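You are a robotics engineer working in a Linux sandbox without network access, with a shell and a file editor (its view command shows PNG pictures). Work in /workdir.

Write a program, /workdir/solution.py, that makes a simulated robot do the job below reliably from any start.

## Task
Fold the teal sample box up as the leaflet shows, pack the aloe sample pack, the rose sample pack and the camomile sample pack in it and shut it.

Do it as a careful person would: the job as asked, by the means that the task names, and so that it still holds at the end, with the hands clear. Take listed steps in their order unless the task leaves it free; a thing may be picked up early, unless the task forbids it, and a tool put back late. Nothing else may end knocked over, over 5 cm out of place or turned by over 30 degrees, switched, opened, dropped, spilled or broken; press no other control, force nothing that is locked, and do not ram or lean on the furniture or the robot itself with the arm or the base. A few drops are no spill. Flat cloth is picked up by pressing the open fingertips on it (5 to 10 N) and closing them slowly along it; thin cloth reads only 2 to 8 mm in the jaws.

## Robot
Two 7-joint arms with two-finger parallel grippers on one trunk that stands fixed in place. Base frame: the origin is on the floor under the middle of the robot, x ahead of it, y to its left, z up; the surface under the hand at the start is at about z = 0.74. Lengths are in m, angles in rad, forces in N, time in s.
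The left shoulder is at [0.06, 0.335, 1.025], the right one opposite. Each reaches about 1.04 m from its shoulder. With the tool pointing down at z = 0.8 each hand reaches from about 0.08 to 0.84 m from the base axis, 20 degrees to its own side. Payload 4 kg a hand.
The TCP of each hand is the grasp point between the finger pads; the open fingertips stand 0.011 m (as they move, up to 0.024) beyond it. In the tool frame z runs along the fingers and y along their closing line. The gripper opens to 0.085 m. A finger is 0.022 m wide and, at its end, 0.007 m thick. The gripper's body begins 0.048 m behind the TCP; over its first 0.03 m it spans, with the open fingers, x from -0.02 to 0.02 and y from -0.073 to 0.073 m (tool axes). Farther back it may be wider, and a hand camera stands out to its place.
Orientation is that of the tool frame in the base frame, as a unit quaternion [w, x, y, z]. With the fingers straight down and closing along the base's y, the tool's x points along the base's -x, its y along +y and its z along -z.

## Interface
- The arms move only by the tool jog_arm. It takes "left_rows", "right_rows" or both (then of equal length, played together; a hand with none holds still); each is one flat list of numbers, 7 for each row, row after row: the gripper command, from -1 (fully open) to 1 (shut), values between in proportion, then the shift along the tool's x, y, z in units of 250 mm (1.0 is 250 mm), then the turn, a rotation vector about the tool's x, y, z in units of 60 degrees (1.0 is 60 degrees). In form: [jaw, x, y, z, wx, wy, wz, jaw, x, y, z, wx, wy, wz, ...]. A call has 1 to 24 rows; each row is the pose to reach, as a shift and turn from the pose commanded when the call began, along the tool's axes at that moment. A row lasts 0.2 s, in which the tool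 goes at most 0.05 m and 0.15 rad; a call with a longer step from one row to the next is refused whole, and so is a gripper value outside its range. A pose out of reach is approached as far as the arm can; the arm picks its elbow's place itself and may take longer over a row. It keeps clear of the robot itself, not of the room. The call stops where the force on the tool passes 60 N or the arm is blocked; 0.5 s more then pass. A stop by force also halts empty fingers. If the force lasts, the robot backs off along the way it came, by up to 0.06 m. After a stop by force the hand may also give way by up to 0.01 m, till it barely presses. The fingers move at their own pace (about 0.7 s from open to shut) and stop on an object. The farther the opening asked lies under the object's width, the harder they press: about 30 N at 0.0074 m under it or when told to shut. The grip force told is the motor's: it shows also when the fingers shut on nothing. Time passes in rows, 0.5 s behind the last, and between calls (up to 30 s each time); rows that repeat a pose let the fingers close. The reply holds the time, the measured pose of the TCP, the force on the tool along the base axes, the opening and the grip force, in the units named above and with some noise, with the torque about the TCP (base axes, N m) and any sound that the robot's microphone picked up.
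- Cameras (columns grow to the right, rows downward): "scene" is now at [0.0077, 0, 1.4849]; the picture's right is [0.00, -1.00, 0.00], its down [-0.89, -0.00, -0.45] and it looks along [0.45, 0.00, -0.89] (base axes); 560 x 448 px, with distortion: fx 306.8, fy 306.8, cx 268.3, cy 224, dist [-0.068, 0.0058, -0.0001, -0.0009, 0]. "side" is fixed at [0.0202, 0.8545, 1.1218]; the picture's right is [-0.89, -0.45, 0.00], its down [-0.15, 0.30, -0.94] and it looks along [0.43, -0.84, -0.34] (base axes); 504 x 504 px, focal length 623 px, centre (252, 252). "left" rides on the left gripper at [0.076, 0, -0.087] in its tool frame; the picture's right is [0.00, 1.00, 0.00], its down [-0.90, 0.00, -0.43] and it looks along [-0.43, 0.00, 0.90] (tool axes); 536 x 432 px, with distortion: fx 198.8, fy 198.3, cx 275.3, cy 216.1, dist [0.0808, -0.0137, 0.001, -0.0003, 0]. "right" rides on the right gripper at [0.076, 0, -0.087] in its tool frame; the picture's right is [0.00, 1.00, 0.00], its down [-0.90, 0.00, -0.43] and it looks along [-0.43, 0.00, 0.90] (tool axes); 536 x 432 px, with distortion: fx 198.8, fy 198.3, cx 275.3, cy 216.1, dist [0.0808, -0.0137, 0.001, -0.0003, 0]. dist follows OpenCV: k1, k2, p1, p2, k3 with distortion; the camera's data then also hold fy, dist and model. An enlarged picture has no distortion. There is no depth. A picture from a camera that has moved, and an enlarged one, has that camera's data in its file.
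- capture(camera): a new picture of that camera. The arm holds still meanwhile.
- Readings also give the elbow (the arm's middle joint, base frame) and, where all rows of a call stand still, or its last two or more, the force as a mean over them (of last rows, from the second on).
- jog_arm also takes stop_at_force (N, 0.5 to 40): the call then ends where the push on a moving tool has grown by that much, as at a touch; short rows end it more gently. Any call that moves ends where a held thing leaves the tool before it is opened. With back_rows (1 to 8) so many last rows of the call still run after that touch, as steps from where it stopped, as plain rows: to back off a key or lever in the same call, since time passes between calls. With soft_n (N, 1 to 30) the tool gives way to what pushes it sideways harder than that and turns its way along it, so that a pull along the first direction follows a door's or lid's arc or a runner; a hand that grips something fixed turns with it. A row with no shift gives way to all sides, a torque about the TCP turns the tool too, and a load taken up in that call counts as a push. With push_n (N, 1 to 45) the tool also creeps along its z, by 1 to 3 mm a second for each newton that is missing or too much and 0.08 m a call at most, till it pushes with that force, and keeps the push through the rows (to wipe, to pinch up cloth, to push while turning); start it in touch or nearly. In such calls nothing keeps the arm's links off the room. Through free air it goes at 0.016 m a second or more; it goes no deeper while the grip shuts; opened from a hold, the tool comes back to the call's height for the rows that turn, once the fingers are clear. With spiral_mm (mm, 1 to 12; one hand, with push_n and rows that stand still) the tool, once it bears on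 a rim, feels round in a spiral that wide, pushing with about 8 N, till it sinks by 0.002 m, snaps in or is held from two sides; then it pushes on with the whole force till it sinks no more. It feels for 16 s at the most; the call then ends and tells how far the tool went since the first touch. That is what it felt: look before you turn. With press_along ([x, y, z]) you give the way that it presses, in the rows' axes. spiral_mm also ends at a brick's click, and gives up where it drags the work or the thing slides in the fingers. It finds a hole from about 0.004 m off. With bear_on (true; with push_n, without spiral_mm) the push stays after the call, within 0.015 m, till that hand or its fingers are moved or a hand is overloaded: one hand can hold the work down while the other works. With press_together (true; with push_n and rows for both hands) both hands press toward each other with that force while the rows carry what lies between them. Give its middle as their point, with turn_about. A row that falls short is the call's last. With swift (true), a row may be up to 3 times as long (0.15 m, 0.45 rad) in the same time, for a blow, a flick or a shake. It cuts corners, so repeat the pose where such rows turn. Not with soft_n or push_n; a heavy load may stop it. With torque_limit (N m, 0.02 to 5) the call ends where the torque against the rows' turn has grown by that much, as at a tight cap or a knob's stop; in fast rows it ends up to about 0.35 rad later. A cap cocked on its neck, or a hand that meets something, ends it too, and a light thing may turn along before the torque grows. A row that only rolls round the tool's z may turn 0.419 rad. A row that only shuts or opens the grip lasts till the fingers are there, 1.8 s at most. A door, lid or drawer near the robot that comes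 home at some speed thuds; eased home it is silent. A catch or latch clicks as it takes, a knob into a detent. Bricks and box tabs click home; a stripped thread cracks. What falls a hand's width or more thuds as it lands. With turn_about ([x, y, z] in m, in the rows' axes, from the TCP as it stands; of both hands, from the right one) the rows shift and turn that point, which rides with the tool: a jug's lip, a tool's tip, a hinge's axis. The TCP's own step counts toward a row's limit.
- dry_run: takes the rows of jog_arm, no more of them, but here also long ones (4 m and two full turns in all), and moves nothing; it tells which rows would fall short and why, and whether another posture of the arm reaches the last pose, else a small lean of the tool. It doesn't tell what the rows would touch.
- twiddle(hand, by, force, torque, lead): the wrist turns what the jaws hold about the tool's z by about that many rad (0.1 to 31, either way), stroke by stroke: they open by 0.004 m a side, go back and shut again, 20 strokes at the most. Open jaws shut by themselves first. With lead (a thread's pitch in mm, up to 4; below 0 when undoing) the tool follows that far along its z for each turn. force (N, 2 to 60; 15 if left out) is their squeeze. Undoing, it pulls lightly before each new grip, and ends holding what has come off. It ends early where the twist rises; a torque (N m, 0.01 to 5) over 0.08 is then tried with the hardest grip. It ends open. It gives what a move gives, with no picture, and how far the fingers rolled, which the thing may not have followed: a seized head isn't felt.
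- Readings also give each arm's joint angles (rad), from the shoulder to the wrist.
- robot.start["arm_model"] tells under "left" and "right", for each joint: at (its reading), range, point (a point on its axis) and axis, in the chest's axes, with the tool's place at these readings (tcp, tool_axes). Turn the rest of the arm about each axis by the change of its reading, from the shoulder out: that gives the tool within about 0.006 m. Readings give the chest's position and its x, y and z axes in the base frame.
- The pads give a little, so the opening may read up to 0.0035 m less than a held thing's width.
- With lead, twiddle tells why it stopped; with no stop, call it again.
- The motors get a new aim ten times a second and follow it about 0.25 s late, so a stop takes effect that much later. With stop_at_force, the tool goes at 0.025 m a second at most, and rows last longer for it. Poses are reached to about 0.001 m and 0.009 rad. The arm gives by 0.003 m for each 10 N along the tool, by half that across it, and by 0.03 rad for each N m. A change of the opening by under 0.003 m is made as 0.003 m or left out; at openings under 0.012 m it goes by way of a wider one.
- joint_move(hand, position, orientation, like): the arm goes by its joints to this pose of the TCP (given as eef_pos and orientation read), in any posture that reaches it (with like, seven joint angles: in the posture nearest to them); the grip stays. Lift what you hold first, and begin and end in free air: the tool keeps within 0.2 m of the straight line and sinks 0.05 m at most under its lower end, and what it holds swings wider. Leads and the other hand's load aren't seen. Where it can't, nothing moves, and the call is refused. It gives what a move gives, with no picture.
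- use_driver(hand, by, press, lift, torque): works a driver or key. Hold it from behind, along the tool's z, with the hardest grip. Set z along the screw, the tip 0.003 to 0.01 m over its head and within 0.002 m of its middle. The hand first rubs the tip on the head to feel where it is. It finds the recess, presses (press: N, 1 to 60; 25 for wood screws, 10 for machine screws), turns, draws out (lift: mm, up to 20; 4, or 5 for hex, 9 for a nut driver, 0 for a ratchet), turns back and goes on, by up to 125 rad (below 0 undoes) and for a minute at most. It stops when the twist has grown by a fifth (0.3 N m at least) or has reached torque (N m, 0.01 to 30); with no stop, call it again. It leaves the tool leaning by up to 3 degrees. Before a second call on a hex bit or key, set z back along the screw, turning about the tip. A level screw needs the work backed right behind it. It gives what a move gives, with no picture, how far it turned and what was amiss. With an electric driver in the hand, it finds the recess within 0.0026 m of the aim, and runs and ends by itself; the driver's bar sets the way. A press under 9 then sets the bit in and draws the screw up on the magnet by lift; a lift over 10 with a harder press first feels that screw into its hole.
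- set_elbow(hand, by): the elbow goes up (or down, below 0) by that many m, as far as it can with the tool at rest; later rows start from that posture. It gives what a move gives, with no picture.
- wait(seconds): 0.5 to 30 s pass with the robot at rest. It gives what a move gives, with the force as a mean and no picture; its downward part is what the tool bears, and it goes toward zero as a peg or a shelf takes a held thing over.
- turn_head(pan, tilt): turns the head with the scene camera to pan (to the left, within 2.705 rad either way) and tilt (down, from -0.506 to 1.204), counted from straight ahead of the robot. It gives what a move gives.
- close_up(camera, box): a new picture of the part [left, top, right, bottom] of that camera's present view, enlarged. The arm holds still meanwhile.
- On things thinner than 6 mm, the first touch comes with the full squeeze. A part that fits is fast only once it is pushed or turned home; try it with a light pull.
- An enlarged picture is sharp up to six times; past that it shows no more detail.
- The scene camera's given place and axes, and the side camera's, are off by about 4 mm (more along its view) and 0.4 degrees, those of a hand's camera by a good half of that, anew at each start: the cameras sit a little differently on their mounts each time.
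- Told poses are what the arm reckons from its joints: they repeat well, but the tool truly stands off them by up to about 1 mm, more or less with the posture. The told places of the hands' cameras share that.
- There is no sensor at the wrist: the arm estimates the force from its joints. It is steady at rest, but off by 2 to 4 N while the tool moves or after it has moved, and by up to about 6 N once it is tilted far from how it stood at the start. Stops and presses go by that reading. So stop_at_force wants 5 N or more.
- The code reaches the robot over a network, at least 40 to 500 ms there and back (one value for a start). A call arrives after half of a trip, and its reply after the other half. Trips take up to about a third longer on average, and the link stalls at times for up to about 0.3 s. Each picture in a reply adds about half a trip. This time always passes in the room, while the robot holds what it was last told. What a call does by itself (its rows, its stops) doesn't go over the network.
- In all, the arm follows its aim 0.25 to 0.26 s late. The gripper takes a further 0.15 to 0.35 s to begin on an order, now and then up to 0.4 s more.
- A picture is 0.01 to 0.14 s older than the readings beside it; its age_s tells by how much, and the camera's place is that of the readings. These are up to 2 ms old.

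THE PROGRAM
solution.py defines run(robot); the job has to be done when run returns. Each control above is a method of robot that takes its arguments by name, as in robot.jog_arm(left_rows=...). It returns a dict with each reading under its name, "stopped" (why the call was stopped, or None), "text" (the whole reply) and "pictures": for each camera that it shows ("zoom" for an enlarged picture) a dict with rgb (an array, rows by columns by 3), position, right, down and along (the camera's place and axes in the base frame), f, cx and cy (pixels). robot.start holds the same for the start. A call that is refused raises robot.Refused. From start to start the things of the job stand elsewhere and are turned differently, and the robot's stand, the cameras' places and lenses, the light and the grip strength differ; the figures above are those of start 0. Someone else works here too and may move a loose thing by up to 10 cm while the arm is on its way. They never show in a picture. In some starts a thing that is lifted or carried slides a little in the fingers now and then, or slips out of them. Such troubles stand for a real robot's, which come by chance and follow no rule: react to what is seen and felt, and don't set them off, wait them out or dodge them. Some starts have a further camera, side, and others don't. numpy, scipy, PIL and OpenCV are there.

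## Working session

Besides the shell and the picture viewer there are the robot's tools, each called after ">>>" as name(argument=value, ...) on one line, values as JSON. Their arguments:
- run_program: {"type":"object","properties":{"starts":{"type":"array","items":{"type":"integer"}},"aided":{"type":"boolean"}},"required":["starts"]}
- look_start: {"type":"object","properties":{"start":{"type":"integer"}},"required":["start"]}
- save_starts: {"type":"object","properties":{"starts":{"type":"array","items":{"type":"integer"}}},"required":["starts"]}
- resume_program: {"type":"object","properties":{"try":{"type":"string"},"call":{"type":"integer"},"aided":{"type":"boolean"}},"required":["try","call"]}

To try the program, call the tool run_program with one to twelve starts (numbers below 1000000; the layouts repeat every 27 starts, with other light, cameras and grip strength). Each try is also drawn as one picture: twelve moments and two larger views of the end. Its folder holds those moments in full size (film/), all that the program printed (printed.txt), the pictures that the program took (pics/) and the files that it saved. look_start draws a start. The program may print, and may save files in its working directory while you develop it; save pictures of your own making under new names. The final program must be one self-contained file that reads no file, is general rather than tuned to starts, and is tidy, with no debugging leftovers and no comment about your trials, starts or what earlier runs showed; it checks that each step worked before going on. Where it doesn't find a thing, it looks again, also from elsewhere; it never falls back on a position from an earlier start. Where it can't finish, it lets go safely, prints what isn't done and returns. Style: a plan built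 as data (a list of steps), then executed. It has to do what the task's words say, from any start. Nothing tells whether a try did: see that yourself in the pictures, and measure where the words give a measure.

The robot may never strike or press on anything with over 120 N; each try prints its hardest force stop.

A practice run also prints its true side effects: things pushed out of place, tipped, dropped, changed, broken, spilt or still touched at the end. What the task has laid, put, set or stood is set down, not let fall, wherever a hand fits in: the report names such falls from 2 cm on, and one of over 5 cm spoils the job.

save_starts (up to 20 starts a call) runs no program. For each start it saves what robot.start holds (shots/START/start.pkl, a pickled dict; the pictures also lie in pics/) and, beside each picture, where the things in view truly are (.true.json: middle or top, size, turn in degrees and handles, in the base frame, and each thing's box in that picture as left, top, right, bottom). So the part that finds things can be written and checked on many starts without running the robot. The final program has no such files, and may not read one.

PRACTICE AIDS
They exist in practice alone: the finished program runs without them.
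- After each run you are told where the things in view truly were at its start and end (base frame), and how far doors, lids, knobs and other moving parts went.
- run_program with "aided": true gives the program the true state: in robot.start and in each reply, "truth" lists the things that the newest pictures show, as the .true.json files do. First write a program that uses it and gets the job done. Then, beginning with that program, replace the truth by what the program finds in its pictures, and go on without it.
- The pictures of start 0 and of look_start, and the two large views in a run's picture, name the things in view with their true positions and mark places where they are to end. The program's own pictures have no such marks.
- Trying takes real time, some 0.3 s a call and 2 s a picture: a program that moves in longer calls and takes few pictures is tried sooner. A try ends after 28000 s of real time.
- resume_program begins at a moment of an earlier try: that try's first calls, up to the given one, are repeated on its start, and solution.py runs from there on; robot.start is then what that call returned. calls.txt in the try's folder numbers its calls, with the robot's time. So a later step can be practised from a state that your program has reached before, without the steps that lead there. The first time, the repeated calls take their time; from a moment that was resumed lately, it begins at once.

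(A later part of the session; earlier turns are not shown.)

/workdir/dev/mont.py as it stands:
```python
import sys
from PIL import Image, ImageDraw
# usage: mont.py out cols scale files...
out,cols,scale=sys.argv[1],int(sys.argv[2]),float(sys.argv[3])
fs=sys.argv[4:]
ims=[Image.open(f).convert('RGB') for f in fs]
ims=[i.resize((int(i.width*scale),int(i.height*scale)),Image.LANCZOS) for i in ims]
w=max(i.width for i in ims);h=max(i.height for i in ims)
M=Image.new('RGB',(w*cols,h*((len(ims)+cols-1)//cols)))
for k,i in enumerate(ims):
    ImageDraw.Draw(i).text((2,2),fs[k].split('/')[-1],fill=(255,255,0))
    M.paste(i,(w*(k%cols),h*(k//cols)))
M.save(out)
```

```bash
cd /workdir && cat src/j_pack.py dev/hook.py dev/mk.py; cat runs/033_start20/log.txt | cut -c1-260 | head -90
```

```text
# ---------------------------------------------------------------- packing

Berth = namedtuple("Berth", "azimuth landing place")
BERTHS = {"camomile": Berth(90, (25, 0), (58, 0)),
          "aloe": Berth(0, (-28, 0), (-28, -38)),
          "rose": Berth(0, (-28, 38), (-28, 38))}
PACK_OPEN, PACK_GRIP = 70, 44


def seek_pack(c, name):
    """Finds a pack with the head; failing that with the hand out of the way, then with the hand's camera."""
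    middle = np.r_[c.packs[name].centre, 0] if name in c.packs else c.room_point((0, -250, 0))
    pack = find_pack(c.close_up(middle[None], 170), name, middle, 220)
    if not pack:
        c.go(right=[room_pose(c, 450, -420, 250, facing(90))])
        pack = find_pack(c.close_up(middle[None], 330), name, middle, 420)
    for y in (-300, -120):
        if not pack:
            c.go(right=[room_pose(c, c.card["x"], c.card["y"] + y, 250, facing(90, 0, -15))])
            pack = find_pack(c.capture("right"), name, middle, 420)
    if not pack:
        raise Failed(f"the {name} pack is not to be found")
    c.packs[name] = pack
    return pack


def pack_grip(c, pack):
    turn = facing((pack.heading + 40) % 180 - 40)
    grip = c.to_box(tips(turn, (*pack.centre, 4), 50).opened(PACK_OPEN))
    return grip.shifted(z=3) if abs(grip.tcp[:2]).max() < 100 else grip


def pick_pack(c, name):
    """Takes a pack softly across its middle, after a last look from right above it."""
    pack = seek_pack(c, name)
    for _ in range(4):
        c.go(right=[pack_grip(c, pack).shifted(z=80), pack_grip(c, pack).shifted(z=55)])
        expected, pack = pack, find_pack(c.capture("right"), name, pack.centre, 200)
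        if pack and np.linalg.norm(pack.centre - expected.centre) < 12:
            break
        c.go(right=[c.aim("right").shifted(0, -110, 70)])
        pack = seek_pack(c, name)
    c.packs[name] = pack
    grip = pack_grip(c, pack)
    c.go(step=12, right=[grip.shifted(z=30), grip] + [grip.opened(jaw) for jaw in (56, 48, PACK_GRIP, PACK_GRIP)])
    c.holds["right"] = "pack"
    c.go(step=10, right=[grip.opened(PACK_GRIP).shifted(z=30)])
    check_pack_held(c, name)


def check_pack_held(c, name):
    if c.readings["right_grip_force"] < 1.0:
        c.holds["right"] = None
        raise Failed(f"the {name} pack is not in the fingers")


def stow_pack(c, attempt, name):
    """Sets a pack down where the hand has room in the box, then slides it to its place."""
    berth = BERTHS[name]
    if c.holds["right"]:
        release(c, "right")
    pick_pack(c, name)
    c.look()
    turn = facing(berth.azimuth)
    down = tips(turn, (*berth.landing, 7), 50).opened(PACK_GRIP)
    c.go(step=35, right=[c.aim("right").shifted(z=42), down.shifted(z=69)])
    check_pack_held(c, name)
    c.go(step=12, right=[down, down.opened(60), down.opened(60), down.opened(60).shifted(z=65)])
    c.holds["right"] = None
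    if berth.place != berth.landing:
        way = unit(np.subtract(berth.place, berth.landing))
        start, end = tips(turn, (*(berth.landing - 52 * way), 8)), tips(turn, (*(berth.place - 37 * way), 8))
        c.go(right=[start.shifted(z=64)] * 2 + [start.shifted(z=15)])
        c.go(step=9, right=[start, end, end.shifted(*(-5 * way)), end.shifted(*(-5 * way), 20)])
    c.go(right=[c.aim("right").shifted(z=60), tips(facing(berth.azimuth), (0, -220, 130), 60)])


def pack_stowed(c, name):
    c.look()
    middle = c.room_point((0, 0, 0))
    pack = find_pack(c.close_up(middle[None], 150), name, middle, 170)
    if not pack:
        return False
    c.packs[name] = pack
    outline = (pack.outline - middle[:2]) @ rz(c.card["yaw"])[:2, :2]
    return (abs(outline) < (96, 78)).all()


# ---------------------------------------------------------------- shutting

def on_lid(opening, distance, flap=0.0, beyond=0.0):
    """A point on the outside of the lid at this opening, or beyond its end on the flap."""
    slope = opening - flap
    return np.array([0, BACK_Y - distance * cos(opening) - beyond * cos(slope) + HALF * sin(slope),
                     HALF + WALL + distance * sin(opening) + beyond * sin(slope) + HALF * cos(slope)])


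def spanning(front, rear):
    """The pose with one fingertip on each of two points."""
    _, y, z = np.subtract(rear, front)
    return finger(facing(0, 0, heading(y, -z)), front, np.hypot(y, z), 1)


def lower_lid(c):
    """The left hand pushes the lid up and over, and ends with one finger on it and one behind the back wall."""
    take_hold(c, "right", "near wall's front end", 30)
    back = c.measure("back wall", 10, 95)
    _, y, z = c.to_box(Pose(corners(c.card, ["flap"])[0], np.eye(3), 0)).tcp
    z, turn = min(z, 135), facing(0, 0, 68)
    c.go(left=[tips(turn, (0, y + 70, z + 70)), tips(turn, (0, y + 45, z))])
    c.go(step=12, left=[tips(turn, (0, max(y - 40, 120), z + 5))]
         + [poke(facing(0, 0, lean), on_lid(a, 62), (0, -sin(a), -cos(a))) for a, lean in ramp(12, (90, 40), (72, 55))])
    c.go(left=[finger(facing(0, 0, 54), on_lid(40, 62), gap, 1) for gap in ramp(14, (5, 83))])
    free = c.aim("right").opened(25)
    c.go(right=[free, free, free.shifted(0, -50, 45), free.shifted(0, -110, 70)])
    c.holds["right"] = None
    c.go(left=[spanning(on_lid(a, 62), (0, 88.1, 22)) for a in ramp(5, (38, 24))])
    c.expect({"back wall": 90, "lid": 63, "near back ear": 90, "far back ear": 90})
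    return back


def shut_lid(c, attempt):
    def tucking(opening, flap, beyond):
        return spanning(on_lid(opening, LID, flap, beyond), on_lid(opening, 126) + (0, 0, 2))

    lower_lid(c)
    ready = tucking(26, 40, 33)
    c.go(right=[ready.shifted(0, -50, 40), ready.shifted(z=20), ready])
    c.go(right=[tucking(*v) for v in ramp(16, (24, 20), (45, 122), (33, 26)) + ramp(8, (20, 11.5), (122, 112), (26, 24))])
    c.go(right=[finger(facing(0, 0, lean), on_lid(a, 126), 42, -1) for a, lean in ramp(8, (11.5, 3), (-27, 0))],
         left=[spanning(on_lid(a, 62), (0, 88.1, 22)) for a in ramp(8, (20, 4))])
    above = tips(facing(0, 0, -10), on_lid(0, 140) + (0, 0, 40))
    c.go(right=[c.aim("right").shifted(z=35), above, above])
    c.go(step=5, right=[above.shifted(z=-44)] * 3 + [above])
    c.go(step=20, left=[c.aim("left").shifted(0, 30, 30)])
    c.go(left=[tips(facing(0, 0, 25), (0, 230, 150), 60)], right=[tips(facing(0, 0, -15), (0, -220, 150), 60)])
    c.expect({"back wall": 89, "lid": 91, "flap": 88})


def lid_shut(c):
    c.robot.wait(seconds=2)
    c.look()
    return c.measure("lid", 30, 96) > 85


# ---------------------------------------------------------------- the plan

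Step = namedtuple("Step", "title act check details", defaults=[()])
ATTEMPTS = 4

PLAN = [
    Step("find the blank and the bench's edge", survey, surveyed),
    Step("slide the blank to the bench's edge", slide_to_edge, at_edge),
    Step("fold the near side up", raise_near_side, lambda c: side_stands(c, "near")),
    Step("fold the far side up", raise_far_side, lambda c: side_stands(c, "far")),
    *[Step(f"fold the {side} front ear in", fold_ear, ear_stays, (side, "front")) for side in SIDES],
    Step("fold the front wall up", stand_front_wall, front_wall_raised),
    Step("roll the inner wall over the ears", tuck_inner_wall, inner_wall_tucked),
    Step("click the tabs home", seat_tabs, tabs_seated),
    Step("make room for the lid", make_room, front_wall_held),
    *[Step(f"fold the {side} back ear in", fold_ear, ear_stays, (side, "back")) for side in SIDES],
    Step("fold the back wall up", raise_back_wall, back_wall_raised),
    *[Step(f"turn the {side} wing up", twist_wing, wing_raised, (side,)) for side in ("far", "near")],
    *[Step(f"crease the {side} wing", crease_wing, wing_stands, (side,)) for side in SIDES],
    Step("fold the lid's flap", fold_flap, flap_folded),
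    *[Step(f"pack the {name} sample pack", stow_pack, pack_stowed, (name,)) for name in BERTHS],
    Step("shut the lid", shut_lid, lid_shut),
]


def let_go(c):
    """Sets down what is held, opens the fingers and draws both hands clear of the box."""
    for hand, y in (("left", 300), ("right", -250)):
        try:
            pose = c.aim(hand)
            if c.holds[hand] == "pack":
                pose = pose.shifted(z=30 - pose.tcp[2])
                c.go(step=12, **{hand: [pose]})
            c.holds[hand] = None
            free = pose.opened(min(85, c.gap(hand) + 18) if c.gap(hand) > 1.2 else 0)
            high = free.backed(70).shifted(z=max(0, 200 - free.backed(70).tcp[2]))
            c.go(step=25, **{hand: [free, free, free.backed(70), high]})
            c.travel(hand, room_pose(c, 430, c.card["y"] + y, 270, facing(0 if hand == "left" else 90)))
        except (Failed, c.robot.Refused) as trouble:
            print(f"The {hand} hand could not draw right back: {trouble}")


def carry_out(c, step):
    """Does a step till its check passes; tells whether it did."""
    for attempt in range(ATTEMPTS):
        try:
            step.act(c, attempt, *step.details)
            if step.check(c, *step.details):
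                return True
            print(f"Not right yet: {step.title}")
        except (Failed, c.robot.Refused) as trouble:
            print(f"Could not {step.title}: {trouble}")
            let_go(c)
    return False


def run(robot):
    cell = Cell(robot)
    for index, step in enumerate(PLAN):
        if not carry_out(cell, step):
            let_go(cell)
            print("Not done: " + "; ".join(later.title for later in PLAN[index:]))
            return
    print("The box is folded, packed and shut.")

# ---- dev harness
import pickle,json,os
np.set_printoptions(precision=1,suppress=True,linewidth=200)
LOG=open('log.txt','w')
def log(*a): print(*a,file=LOG,flush=True)
_print=print
def print(*a,**k):
    _print(*a,**k)
    if 'file' not in k: _print('!!',*a,file=LOG,flush=True)
def tname(n):
    n=n.replace('teal sample box','').replace(' sample pack','').strip() or 'box'
    return n.replace('left','near').replace('right','far').replace('lid wing','wing').replace('lid flap','flap')
class Spy:
    def __init__(s,r): s.r=r; s.start=r.start; s.Refused=r.Refused; s.n=CALL0; s.T={}; s.seen={}; s.pic=0; s.t=0
    def __getattr__(s,name):
        def f(**k):
            s.n+=1
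            try: rep=getattr(s.r,name)(**k)
            except s.Refused as e: log('   REFUSED',name,e); raise
            s.t=rep.get('clock',s.t)
            if rep.get('truth') and rep.get('pictures'): s.seen={tname(t['name']):t for t in rep['truth']}; s.T.update(s.seen)
            if name in('jog_arm','joint_move','wait'):
                ex=[l for l in rep['text'].split('\n') if l and not l.startswith(('clock','left_','right_','chest','head','hardest','stops so'))]
                if ex: log('   >>',ex)
            return rep
        return f
_go,_look,_measure,_fit,_fp=Cell.go,Cell.look,Cell.measure,fit_card,find_pack
SH=[];VIEWS=[]
def fit_card(views,card,*a,**k):
    r=_fit(views,card,*a,**k); SH.append(round(float(r[1]),2)); return r
def find_pack(view,name,*a,**k):
    p=_fp(view,name,*a,**k); t=CELL.robot.T.get(name,{})
    log('   pack',name,view.camera,None if p is None else (p.centre,round(p.heading),np.linalg.norm(np.diff(p.outline[:3],axis=0),axis=1)),'true',t.get('centre'),t.get('yaw')); return p
def go(c,step=45,**w):
    try: _go(c,step,**w)
    finally: log(f'  go#{c.robot.n} t{c.robot.t:.0f}',' | '.join(f"{h[0]} {c.to_box(Pose(*tool_pose(c.readings,h),0)).tcp} F{c.force(h).round().astype(int)} g{c.gap(h):.1f}/{c.readings[h+'_grip_force']:.0f}"+(f" q{np.array(c.readings[h+'_joint angles'])}" if h in w else '') for h in HANDS))
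def tr(c):
    S=c.robot.seen; o=''
    if 'box' in S: o+=f"err {np.array([c.card['x'],c.card['y']])-in_room(S['box']['centre'])[:2]} {c.card['yaw']-S['box']['yaw']:.1f} "
    return o+', '.join(f"{n} {c.card[n]:.0f}/{t['now']:.0f}" for n,t in S.items() if 'now' in t and n in c.card and (n in c.springy or abs(t['now']-c.card[n])>5))
def look(c):
    SH.clear(); r=None
    try: r=_look(c); return r
    finally: log(f' look#{c.robot.n}',np.array([c.card[k] for k in PLACE]),'off',r and round(r,1),SH,tr(c))
def measure(c,name,*a):
    r=_measure(c,name,*a); log(f' measure#{c.robot.n}',name,r,'true',c.robot.seen.get(name,{}).get('now')); return r
_view=Cell.view
def view(c,camera,picture):
    v=_view(c,camera,picture)
    if hasattr(c,'card'):
        cv2.imwrite(f'v{c.robot.n:03d}.jpg',picture['rgb'][...,::-1],[cv2.IMWRITE_JPEG_QUALITY,95,cv2.IMWRITE_JPEG_SAMPLING_FACTOR,0x111111])
        VIEWS.append(dict(n=c.robot.n,camera=camera,pic={k:x for k,x in picture.items() if k!='rgb'},mounts=dict(c.mounts),body=v.body,card=dict(c.card),springy=set(c.springy),truth=c.robot.seen))
    return v
Cell.go,Cell.look,Cell.measure,Cell.view=go,look,measure,view
def state(c):
    return json.dumps(dict(card=c.card,mounts=c.mounts,springy=sorted(c.springy),holds=c.holds,bench_edge=c.bench_edge,packs=c.packs,aims=c.aims,clicks=c.clicks),default=lambda x:x.tolist())
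def run(robot):
    global CELL
    robot=Spy(robot)
    if STATE:
        robot.start={**robot.start,**robot.wait(seconds=0.5),**robot.capture(camera='scene'),**MODEL}
    c=CELL=Cell(robot)
    if STATE:
        s=json.loads(STATE); c.card,c.holds,c.bench_edge,c.clicks,c.springy=s['card'],s['holds'],s['bench_edge'],s['clicks'],set(s['springy'])
        c.mounts.update({k:np.array(v) for k,v in s['mounts'].items()}); c.packs={k:Pack(*map(np.array,v)) for k,v in s['packs'].items()}; c.aims={k:Pose(np.array(a),np.array(b),j) for k,(a,b,j) in s['aims'].items()}
    try:
        for i,step in list(enumerate(PLAN))[FIRST:LAST]:
            log(f'== {i} {step.title} call {robot.n} t {robot.t:.0f}'); open('states.txt','a').write(f'{i} {robot.n} {state(c)}\n')
            if not carry_out(c,step): let_go(c); print('NOT DONE',i,step.title); return
        open('states.txt','a').write(f'{i+1} {robot.n} {state(c)}\n'); print('done to',i)
    finally: pickle.dump(VIEWS,open('views.pkl','wb'))
#!/usr/bin/env python3
# mk.py final | mk.py LAST | mk.py LAST run FIRST   -> writes solution.py (dev harness unless final)
import sys,glob,pickle
src=''.join(open(f).read() for f in sorted(glob.glob('/workdir/src/[a-z]_*.py')))
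a=sys.argv[1:]
if a[0]!='final':
    st,first,call,model=None,0,0,None
    if len(a)>1:
        first=int(a[2]); _,call,st=[l for l in open(f'/workdir/runs/{a[1]}/states.txt') if l.startswith(a[2]+' ')][0].split(' ',2); print('resume',a[1],'call',call)
        s=pickle.load(open('/workdir/shots/0/start.pkl','rb')); model={k:s[k] for k in('arm_model',)}
    src+=f'\nSTATE={st!r}\nFIRST={first}\nLAST={a[0]}\nCALL0={call}\nMODEL={model!r}\n'+open('/workdir/dev/hook.py').read()
compile(src,'s','exec'); open('/workdir/solution.py','w').write(src)
== 0 find the blank and the bench's edge call 0 t 0
   >> ["left joints allow a turn about the tool's z of: [1.92, -5.585]"]
  go#5 t11 l [-59.7 201.3 190.3] F[0 0 1] g85.3/0 q[-0.3  0.7 -0.6  1.4  0.4  1.2  1.5] | r [  18.7 -441.6  290. ] F[-1  3  2] g85.3/0
   >> ["left joints allow a turn about the tool's z of: [5.585, -1.92]"]
  go#7 t17 l [-16.2 -39.  190.1] F[ 1 -2 -2] g85.3/0 q[ 0.5  0.6  0.1  1.4 -0.1  1.2 -1.7] | r [  18.7 -441.4  290. ] F[-1  3  2] g85.3/0
   >> ["left joints allow a turn about the tool's z of: [3.491, -3.665]", "right joints allow a turn about the tool's z of: [4.712, -2.618]"]
  go#9 t20 l [-122.5  305.4  190.6] F[ 1 -1  2] g85.3/0 q[-0.7  0.8 -0.6  1.3  0.2  1.2  0.1] | r [  50.2 -205.7  189.8] F[0 2 0] g85.3/0 q[-0.3  0.8 -1.   1.5  0.4  1.   0.9]
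   pack aloe scene (array([ 474.8, -241.8]), 88, array([55. , 95.5])) true [0.476, -0.241, 0.752] -92.0
   pack rose scene (array([ 559.6, -184.4]), 84, array([57. , 96.9])) true [0.561, -0.184, 0.752] -96.0
   pack camomile scene None true [0.726, -0.132, 0.752] -76.0
== 1 slide the blank to the bench's edge call 12 t 20
   >> ["left joints allow a turn about the tool's z of: [3.142, -3.665]", "right joints allow a turn about the tool's z of: [4.363, -3.142]"]
  go#13 t25 l [ 30.2 206.3  68. ] F[ 0 -1 -1] g0.0/18 q[-0.3  1.1 -0.6  0.9  0.3  1.3  0.3] | r [ 29.6 -48.2  69.2] F[-1  2  0] g0.0/14 q[ 0.2  1.  -0.6  1.4  0.5  0.7  0.2]
 look#14 [572.2 115.5 -23.2] off 0.0 [0.91] err [ 1.2 -0.5] -0.2 
   >> ["left joints allow a turn about the tool's z of: [3.142, -3.84]", "right joints allow a turn about the tool's z of: [4.363, -3.142]"]
  go#15 t27 l [ 30.3 206.1  26.6] F[-3 -2  8] g0.0/18 q[-0.3  1.2 -0.6  0.9  0.3  1.2  0.3] | r [ 29.7 -48.3  27.8] F[0 0 7] g0.0/13 q[ 0.2  1.  -0.6  1.4  0.6  0.6  0.2]
   >> ["left joints allow a turn about the tool's z of: [3.84, -4.014]", "right joints allow a turn about the tool's z of: [4.887, -2.793]"]
  go#16 t30 l [-132.9  172.3   26.5] F[3 0 7] g0.0/19 q[-0.5  0.9 -0.6  1.8  0.3  0.6 -0.1] | r [-34.  -62.   27.8] F[3 3 8] g0.0/13 q[ 0.2  1.1 -0.8  1.5  0.6  0.6  0.5]
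 look#17 [494.4 123.7  -6.3] off 25.2 [0.94] err [ 0.4 -0.3] -0.3 
   >> ["left joints allow a turn about the tool's z of: [4.189, -4.014]", "right joints allow a turn about the tool's z of: [4.887, -2.793]"]
  go#18 t31 l [-31.3 198.4  26.7] F[5 0 9] g0.0/19 q[-0.6  0.8 -0.5  1.9  0.3  0.5 -0.2] | r [ 21.  -50.6  27.9] F[0 1 8] g0.0/13 q[ 0.1  1.1 -0.8  1.5  0.6  0.7  0.6]
 look#19 [484.  121.3  -2.2] off 6.4 [0.93] err [-0.  -0.7] -0.2 
   >> ["left joints allow a turn about the tool's z of: [4.189, -4.014]", "right joints allow a turn about the tool's z of: [4.887, -2.618]"]
  go#20 t33 l [-14.7 201.7  26.4] F[4 0 9] g0.0/19 q[-0.5  0.8 -0.5  2.   0.2  0.5 -0.2] | r [ 27.2 -49.2  27.9] F[-1  1  9] g0.0/13 q[ 0.1  1.1 -0.8  1.4  0.6  0.7  0.7]
 look#21 [482.4 120.7  -1.2] off 4.1 [0.93] err [ 0.4 -0.3] -0.2 
   >> ["left joints allow a turn about the tool's z of: [4.189, -4.014]", "right joints allow a turn about the tool's z of: [4.887, -2.618]"]
  go#22 t34 l [-11.9 201.9  26.4] F[4 1 9] g0.0/18 q[-0.5  0.8 -0.5  2.   0.2  0.4 -0.2] | r [ 29.3 -48.6  27.8] F[-2  0  9] g0.0/14 q[ 0.1  1.1 -0.9  1.4  0.6  0.7  0.7]
 look#23 [482.3 120.5  -0.8] off 3.3 [0.93] err [ 0.3 -0.5] 0.2 
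   >> ["left joints allow a turn about the tool's z of: [4.189, -4.014]", "right joints allow a turn about the tool's z of: [4.887, -2.618]"]
  go#24 t36 l [-13.5 201.4  26.7] F[4 2 8] g0.0/18 q[-0.5  0.8 -0.5  2.   0.2  0.4 -0.2] | r [ 31.1 -48.5  27.7] F[-2  0 10] g0.0/13 q[ 0.1  1.1 -0.9  1.4  0.6  0.8  0.7]
 look#25 [482.6 120.2  -0.3] off 1.7 [0.93] err [ 0.6 -0.8] -0.3 
   >> ["left joints allow a turn about the tool's z of: [4.189, -4.014]", "right joints allow a turn about the tool's z of: [4.712, -2.618]"]
  go#26 t38 l [-16.3 200.4 112. ] F[ 1 -1  3] g0.0/18 q[-0.6  0.6 -0.6  1.9  0.1  0.7 -0.2] | r [ 31.9 -50.7 113.4] F[0 2 1] g0.0/13 q[ 0.1  1.  -0.9  1.4  0.6  0.9  0.8]
 look#27 [482.6 119.7  -0. ] off 1.1 [0.93] err [ 0.6 -0.3] -0.0 
== 2 fold the near side up call 27 t 38
   >> ["left joints allow a turn about the tool's z of: [4.189, -3.316]"]
  go#28 t40 l [ 64.3   4.3 108.4] F[-1 -2  0] g0.0/18 q[-0.   0.9 -0.6  1.3  0.2  1.1 -0.5] | r [ 31.6 -49.8 112.9] F[0 1 0] g0.0/14
 look#29 [482.7 119.6  -0. ] off 0.1 [0.94] err [ 0.7 -0.4] -0.0 
   >> ["left joints allow a turn about the tool's z of: [4.014, -3.491]"]
  go#30 t42 l [64.2  4.7 27.5] F[-6  3 20] g0.0/13 q[ 0.   1.  -0.5  1.4  0.2  0.9 -0.5] | r [ 31.2 -49.4 113.3] F[1 1 1] g0.0/14
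 look#31 [482.9 119.5  -0. ] off 0.2 [0.93] err [ 0.9 -0.5] -0.0 
   >> ["right joints allow a turn about the tool's z of: [4.363, -3.491]"]
  go#32 t44 l [64.1  4.7 27.5] F[-6  2 20] g0.0/13 | r [-111.2   -0.2    6.2] F[ 0  2 -1] g85.3/0 q[ 1.   0.9 -0.2  1.6  0.7  0.6 -0.1]
   >> ["right joints allow a turn about the tool's z of: [4.363, -3.316]"]
  go#33 t49 l [70.4  3.6 27.8] F[ 6 -1 16] g0.0/14 | r [-79.6   0.3  56.7] F[-4  2 -3] g36.0/3 q[ 0.8  0.8 -0.3  1.5  0.5  0.8  0.2]
   >> ["right joints allow a turn about the tool's z of: [4.189, -3.316]"]
  go#34 t50 l [70.3  3.6 27.5] F[ 6 -1 16] g0.0/13 | r [-122.1    0.1   96.2] F[ 0  1 -1] g34.8/0 q[ 0.9  0.7 -0.3  1.6  0.5  0.9  0.1]
   >> ["right joints allow a turn about the tool's z of: [3.84, -3.491]"]
  go#35 t52 l [70.2  3.6 27.6] F[ 6 -1 16] g0.0/13 | r [-170.    -0.    93.5] F[1 2 0] g0.0/19 q[ 1.   0.7 -0.3  1.7  0.6  0.8 -0. ]
 look#36 [490.1 118.4  -0. ] off 7.4 [0.94] err [ 1.1 -0.6] -0.0 near side 46/46
   >> ["right joints allow a turn about the tool's z of: [3.84, -3.491]"]
  go#37 t53 l [63.   4.8 27.6] F[ 6 -1 16] g0.0/14 | r [-169.9   -0.    93.8] F[1 1 1] g0.0/19 q[ 1.   0.7 -0.3  1.7  0.6  0.8 -0. ]
 look#38 [490.  118.4  -0. ] off 0.1 [0.93] err [ 1.  -0.6] -0.0 near side 46/46
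   >> ["right joints allow a turn about the tool's z of: [4.014, -3.491]"]
  go#39 t54 l [63.   4.7 27.6] F[ 5 -1 16] g0.0/12 | r [-170.4   -0.3   43.3] F[1 4 1] g0.0/19 q[ 1.   0.8 -0.3  1.7  0.6  0.7 -0.1]
   >> ["right joints allow a turn about the tool's z of: [4.363, -3.316]"]
   >> ["right joints allow a turn about the tool's z of: [4.014, -3.316]"]
  go#41 t63 l [62.9  4.7 27.6] F[ 5  0 16] g0.0/13 | r [-135.4   -0.3  117. ] F[0 3 1] g0.0/18 q[ 0.9  0.7 -0.3  1.6  0.5  0.9  0.1]
 measure#42 near side 72.0 true 72.9
 look#43 [490.2 118.5  -0.1] off 0.4 [0.77] err [ 1.2 -0.5] -0.1 near side 71/73, near front ear -13/-15, near back ear -10/-15
 measure#44 near side 72.0 true 72.9
!! Not right yet: fold the near side up
   >> ["left joints allow a turn about the tool's z of: [4.189, -3.316]"]
  go#45 t65 l [ 56.3   6.1 112.5] F[-2 -1 -1] g0.0/19 q[-0.   0.9 -0.6  1.3  0.2  1.1 -0.5] | r [-135.3   -0.6  117. ] F[0 3 1] g0.0/19
   >> ["left joints allow a turn about the tool's z of: [4.014, -3.142]"]
  go#46 t66 l [ 63.7   4.4 108.8] F[ 0 -1  0] g0.0/18 q[-0.   0.9 -0.6  1.3  0.2  1.1 -0.5] | r [-135.4   -0.6  117. ] F[0 3 1] g0.0/19
 look#47 [486.7 119.5  -0.3] off 4.0 [0.78] err [ 0.7 -0.5] -0.3 near side 71/73, near front ear -13/-15, near back ear -9/-15
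   >> ["left joints allow a turn about the tool's z of: [4.014, -3.316]"]
  go#48 t68 l [64.1  4.  27.7] F[-5  2 17] g0.0/13 q[ 0.   1.  -0.5  1.4  0.2  1.  -0.5] | r [-132.2   -2.   117.2] F[0 3 1] g0.0/19
 look#49 [487.  119.3  -0.3] off 0.4 [0.8] err [ 1.  -0.7] -0.3 near side 71/73, near front ear -13/-15, near back ear -9/-15
   >> ["right joints allow a turn about the tool's z of: [3.84, -3.491]"]
  go#50 t69 l [63.8  4.2 27.8] F[-5  2 17] g0.0/13 | r [-169.9   -0.7   93.4] F[1 3 1] g0.0/18 q[ 1.   0.7 -0.3  1.7  0.6  0.8 -0. ]
 look#51 [487.  119.3  -0.2] off 0.1 [0.81] err [ 1.  -0.7] -0.2 near side 70/73, near front ear -13/-15, near back ear -9/-15
   >> ["right joints allow a turn about the tool's z of: [3.84, -3.491]"]
  go#52 t70 l [63.9  4.2 27.7] F[-5  2 18] g0.0/13 | r [-170.8    0.2   43.2] F[1 3 1] g0.0/19 q[ 1.   0.8 -0.3  1.7  0.6  0.7 -0.1]
   >> ["right joints allow a turn about the tool's z of: [4.363, -3.316]"]
   >> ["right joints allow a turn about the tool's z of: [4.014, -3.316]"]
  go#54 t80 l [65.6  3.9 27.7] F[-2  1 16] g0.0/13 | r [-135.4   -0.2  117.2] F[ 0  4 -1] g0.0/18 q[ 0.9  0.7 -0.3  1.6  0.5  0.9  0.1]
 measure#55 near side 62.5 true 89.9
 look#56 [489.  119.2  -0.5] off 2.4 [0.89] err [ 1.  -0.8] 0.5 near side 62/90, near front ear -12/-27, near back ear -12/-27
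 measure#57 near side 61.0 true 89.9
!! Not right yet: fold the near side up
   >> ["left joints allow a turn about the tool's z of: [4.014, -3.142]"]
  go#58 t83 l [ 61.5   4.8 111.4] F[-1 -2 -2] g0.0/18 q[-0.   0.9 -0.6  1.3  0.2  1.1 -0.5] | r [-137.4   -0.7  117. ] F[ 0  4 -1] g0.0/18
   >> ["left joints allow a turn about the tool's z of: [4.014, -3.142]"]
  go#59 t84 l [ 64.    4.1 109.6] F[ 0 -1 -2] g0.0/18 q[-0.   0.9 -0.6  1.3  0.2  1.1 -0.5] | r [-137.4   -0.7  117. ] F[ 0  4 -1] g0.0/19
 look#60 [488.  119.5  -0.5] off 1.0 [0.89] err [ 1.  -0.5] 0.5 near side 61/90, near front ear -12/-27, near back ear -12/-27
   >> ["left joints allow a turn about the tool's z of: [4.014, -3.316]"]
  go#61 t86 l [64.2  4.4 27.9] F[-5  1 20] g0.0/13 q[ 0.   1.  -0.5  1.4  0.2  1.  -0.5] | r [-136.7   -1.1  117.2] F[ 0  3 -1] g0.0/19
 look#62 [488.1 119.4  -0.5] off 0.2 [0.89] err [ 1.1 -0.6] 0.5 near side 61/90, near front ear -12/-27, near back ear -12/-27
```

```bash
cd /workdir && sed -i "s/if l and not l.startswith(('clock','left_','right_','chest','head','hardest','stops so'))/if l and 'joints allow' not in l and not l.startswith(('clock','left_','right_','chest','head','hardest','stops so'))/" dev/hook.py && grep -h "measure\|!!\|==" runs/033_start20/log.txt runs/033_start24/log.txt runs/033_start3/log.txt | cut -c1-250; python3 dev/mont.py /tmp/m.png 3 1 runs/033_start20/v042.jpg runs/033_start20/v043.jpg runs/033_start20/v055.jpg runs/033_start20/v056.jpg runs/033_start20/v057.jpg; cat dev/t_see.py; ls runs/033_start24
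```

```text
== 0 find the blank and the bench's edge call 0 t 0
== 1 slide the blank to the bench's edge call 12 t 20
== 2 fold the near side up call 27 t 38
 measure#42 near side 72.0 true 72.9
 measure#44 near side 72.0 true 72.9
!! Not right yet: fold the near side up
 measure#55 near side 62.5 true 89.9
 measure#57 near side 61.0 true 89.9
!! Not right yet: fold the near side up
 measure#68 near side 62.5 true 93.3
 measure#70 near side 61.0 true 93.3
!! Not right yet: fold the near side up
 measure#81 near side 62.0 true 95.1
 measure#83 near side 61.5 true 95.1
!! Not right yet: fold the near side up
!! NOT DONE 2 fold the near side up
== 0 find the blank and the bench's edge call 0 t 0
== 1 slide the blank to the bench's edge call 12 t 32
!! Could not slide the blank to the bench's edge: left hand out of reach, approached as far as the arm can: row 1 (row 1: joint 4 at its end (1 is at the shoulder); short by 0.003 m and 0.017 rad)
== 2 fold the near side up call 41 t 85
 measure#54 near side 73.0 true 73.2
 measure#56 near side 73.0 true 73.2
!! Not right yet: fold the near side up
 measure#67 near side 73.0 true 91.3
 measure#69 near side 72.5 true 91.3
!! Not right yet: fold the near side up
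 measure#80 near side 72.5 true 94.2
 measure#82 near side 72.5 true 94.2
!! Not right yet: fold the near side up
 measure#93 near side 73.0 true 95.5
 measure#95 near side 73.0 true 95.5
!! Not right yet: fold the near side up
!! NOT DONE 2 fold the near side up
== 0 find the blank and the bench's edge call 0 t 0
== 1 slide the blank to the bench's edge call 12 t 32
!! Could not slide the blank to the bench's edge: right hand out of reach, approached as far as the arm can: row 6 (row 6: joint 4 at its end (1 is at the shoulder); short by 0.011 m and 0.017 rad)
!! The right hand could not draw right back: right hand out of reach, approached as far as the arm can: row 6 (row 6: joint 4 at its end (1 is at the shoulder); short by 0.011 m and 0.0 rad)
!! Could not slide the blank to the bench's edge: right hand out of reach, approached as far as the arm can: row 4 (row 4: joint 4 at its end (1 is at the shoulder); short by 0.015 m and 0.017 rad)
!! The right hand could not draw right back: right hand out of reach, approached as far as the arm can: row 5 (row 5: joint 4 at its end (1 is at the shoulder); short by 0.012 m and 0.0 rad)
!! Could not slide the blank to the bench's edge: right hand out of reach, approached as far as the arm can: row 4 (row 4: joint 4 at its end (1 is at the shoulder); short by 0.017 m and 0.017 rad)
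!! The right hand could not draw right back: right hand out of reach, approached as far as the arm can: row 5 (row 5: joint 4 at its end (1 is at the shoulder); short by 0.012 m and 0.0 rad)
!! Could not slide the blank to the bench's edge: right hand out of reach, approached as far as the arm can: row 4 (row 4: joint 4 at its end (1 is at the shoulder); short by 0.018 m and 0.017 rad)
!! The right hand could not draw right back: right hand out of reach, approached as far as the arm can: row 5 (row 5: joint 4 at its end (1 is at the shoulder); short by 0.012 m and 0.0 rad)
!! The right hand could not draw right back: right hand out of reach, approached as far as the arm can: row 4 (row 4: joint 4 at its end (1 is at the shoulder); short by 0.012 m and 0.0 rad)
!! NOT DONE 1 slide the blank to the bench's edge
import pickle,json,glob,time,sys
exec(''.join(open(f).read() for f in sorted(glob.glob('/workdir/src/[a-d]_*.py'))))
np.set_printoptions(precision=2,suppress=True,linewidth=200)
def truth(s):
    T={}
    for f in glob.glob(f'/workdir/shots/{s}/pics/*.true.json'):
        for t in json.load(open(f))['things']: T[t['name'].replace('teal sample box','').strip() or 'box']=t
    return T
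def tframe(T):
    P=[(T[n][k][:2],q) for n,k,q in [('box','centre',(0,0)),('back wall','pivot',(0,86.6)),('front wall','pivot',(0,-86.5)),('left side','pivot',(-101.6,0)),('right side','pivot',(101.6,0)),('lid','centre',(0,217.4)),('lid','pivot',(0,135.8))] if n in T]
    A=np.array([p for p,q in P])*1000;Q=np.array([q for p,q in P],float)
    a=(A-A.mean(0))@[1,1j];q=(Q-Q.mean(0))@[1,1j]; yaw=np.degrees(np.angle((a*q.conj()).sum()))
    return np.r_[A.mean(0)-rz(yaw)[:2,:2]@Q.mean(0),yaw]
def draw(view,card,k=2):
    im=cv2.resize(view.rgb[...,::-1].astype(np.uint8),None,fx=k,fy=k,interpolation=cv2.INTER_CUBIC)
    m=borders(card,view)
    for p in view.project(placed(panel_poses(card),m.panel,m.point)): cv2.circle(im,tuple(np.round((p+.5)*k-.5).astype(int)),1,(0,0,255),-1)
    for p in find_borders(view,card,1.5)[1]: cv2.circle(im,tuple(np.round((p+.5)*k-.5).astype(int)),1,(0,255,255),-1)
    return im
if __name__=='__main__':
  for s in range(27):
    st=pickle.load(open(f'/workdir/shots/{s}/start.pkl','rb')); t0=time.time(); tf=tframe(truth(s))
    mounts={c:np.zeros(6) for c in MOUNT_DOUBT}; V=[View(c,st['pictures'][c],mounts,robot_body(st,c)) for c in mounts]
    card=search_card(V[0],dict.fromkeys(PANELS,0.)|dict(x=480,y=100,yaw=0),300,range(-60,61,2))
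    c1,q1=fit_card(V[:1],card,dict.fromkeys(PLACE,50))
    c2,q2=fit_card(V,c1,dict.fromkeys(PLACE,50),(14,8,4,2),True)
    print(s,np.array([c1[k] for k in PLACE])-tf,round(q1,2),np.array([c2[k] for k in PLACE])-tf,round(q2,2),[len(find_borders(v,c2,2)[1]) for v in V],round(time.time()-t0,1))
    if s==3: cv2.imwrite('/workdir/pics/m.png',np.hstack([draw(v,c2,1.5)[:640] for v in V[:2]]))
calls.txt
film
film.png
log.txt
pics
printed.txt
solution.py
states.txt
v002.jpg
v006.jpg
v008.jpg
v010.jpg
v011.jpg
v012.jpg
v014.jpg
v017.jpg
v019.jpg
v021.jpg
v022.jpg
v023.jpg
v025.jpg
v032.jpg
v035.jpg
v037.jpg
v039.jpg
v041.jpg
v043.jpg
v045.jpg
v050.jpg
v054.jpg
v055.jpg
v056.jpg
v059.jpg
v061.jpg
v063.jpg
v067.jpg
v068.jpg
v069.jpg
v072.jpg
v074.jpg
v076.jpg
v080.jpg
v081.jpg
v082.jpg
v085.jpg
v087.jpg
v089.jpg
v093.jpg
v094.jpg
v095.jpg
views.pkl
```

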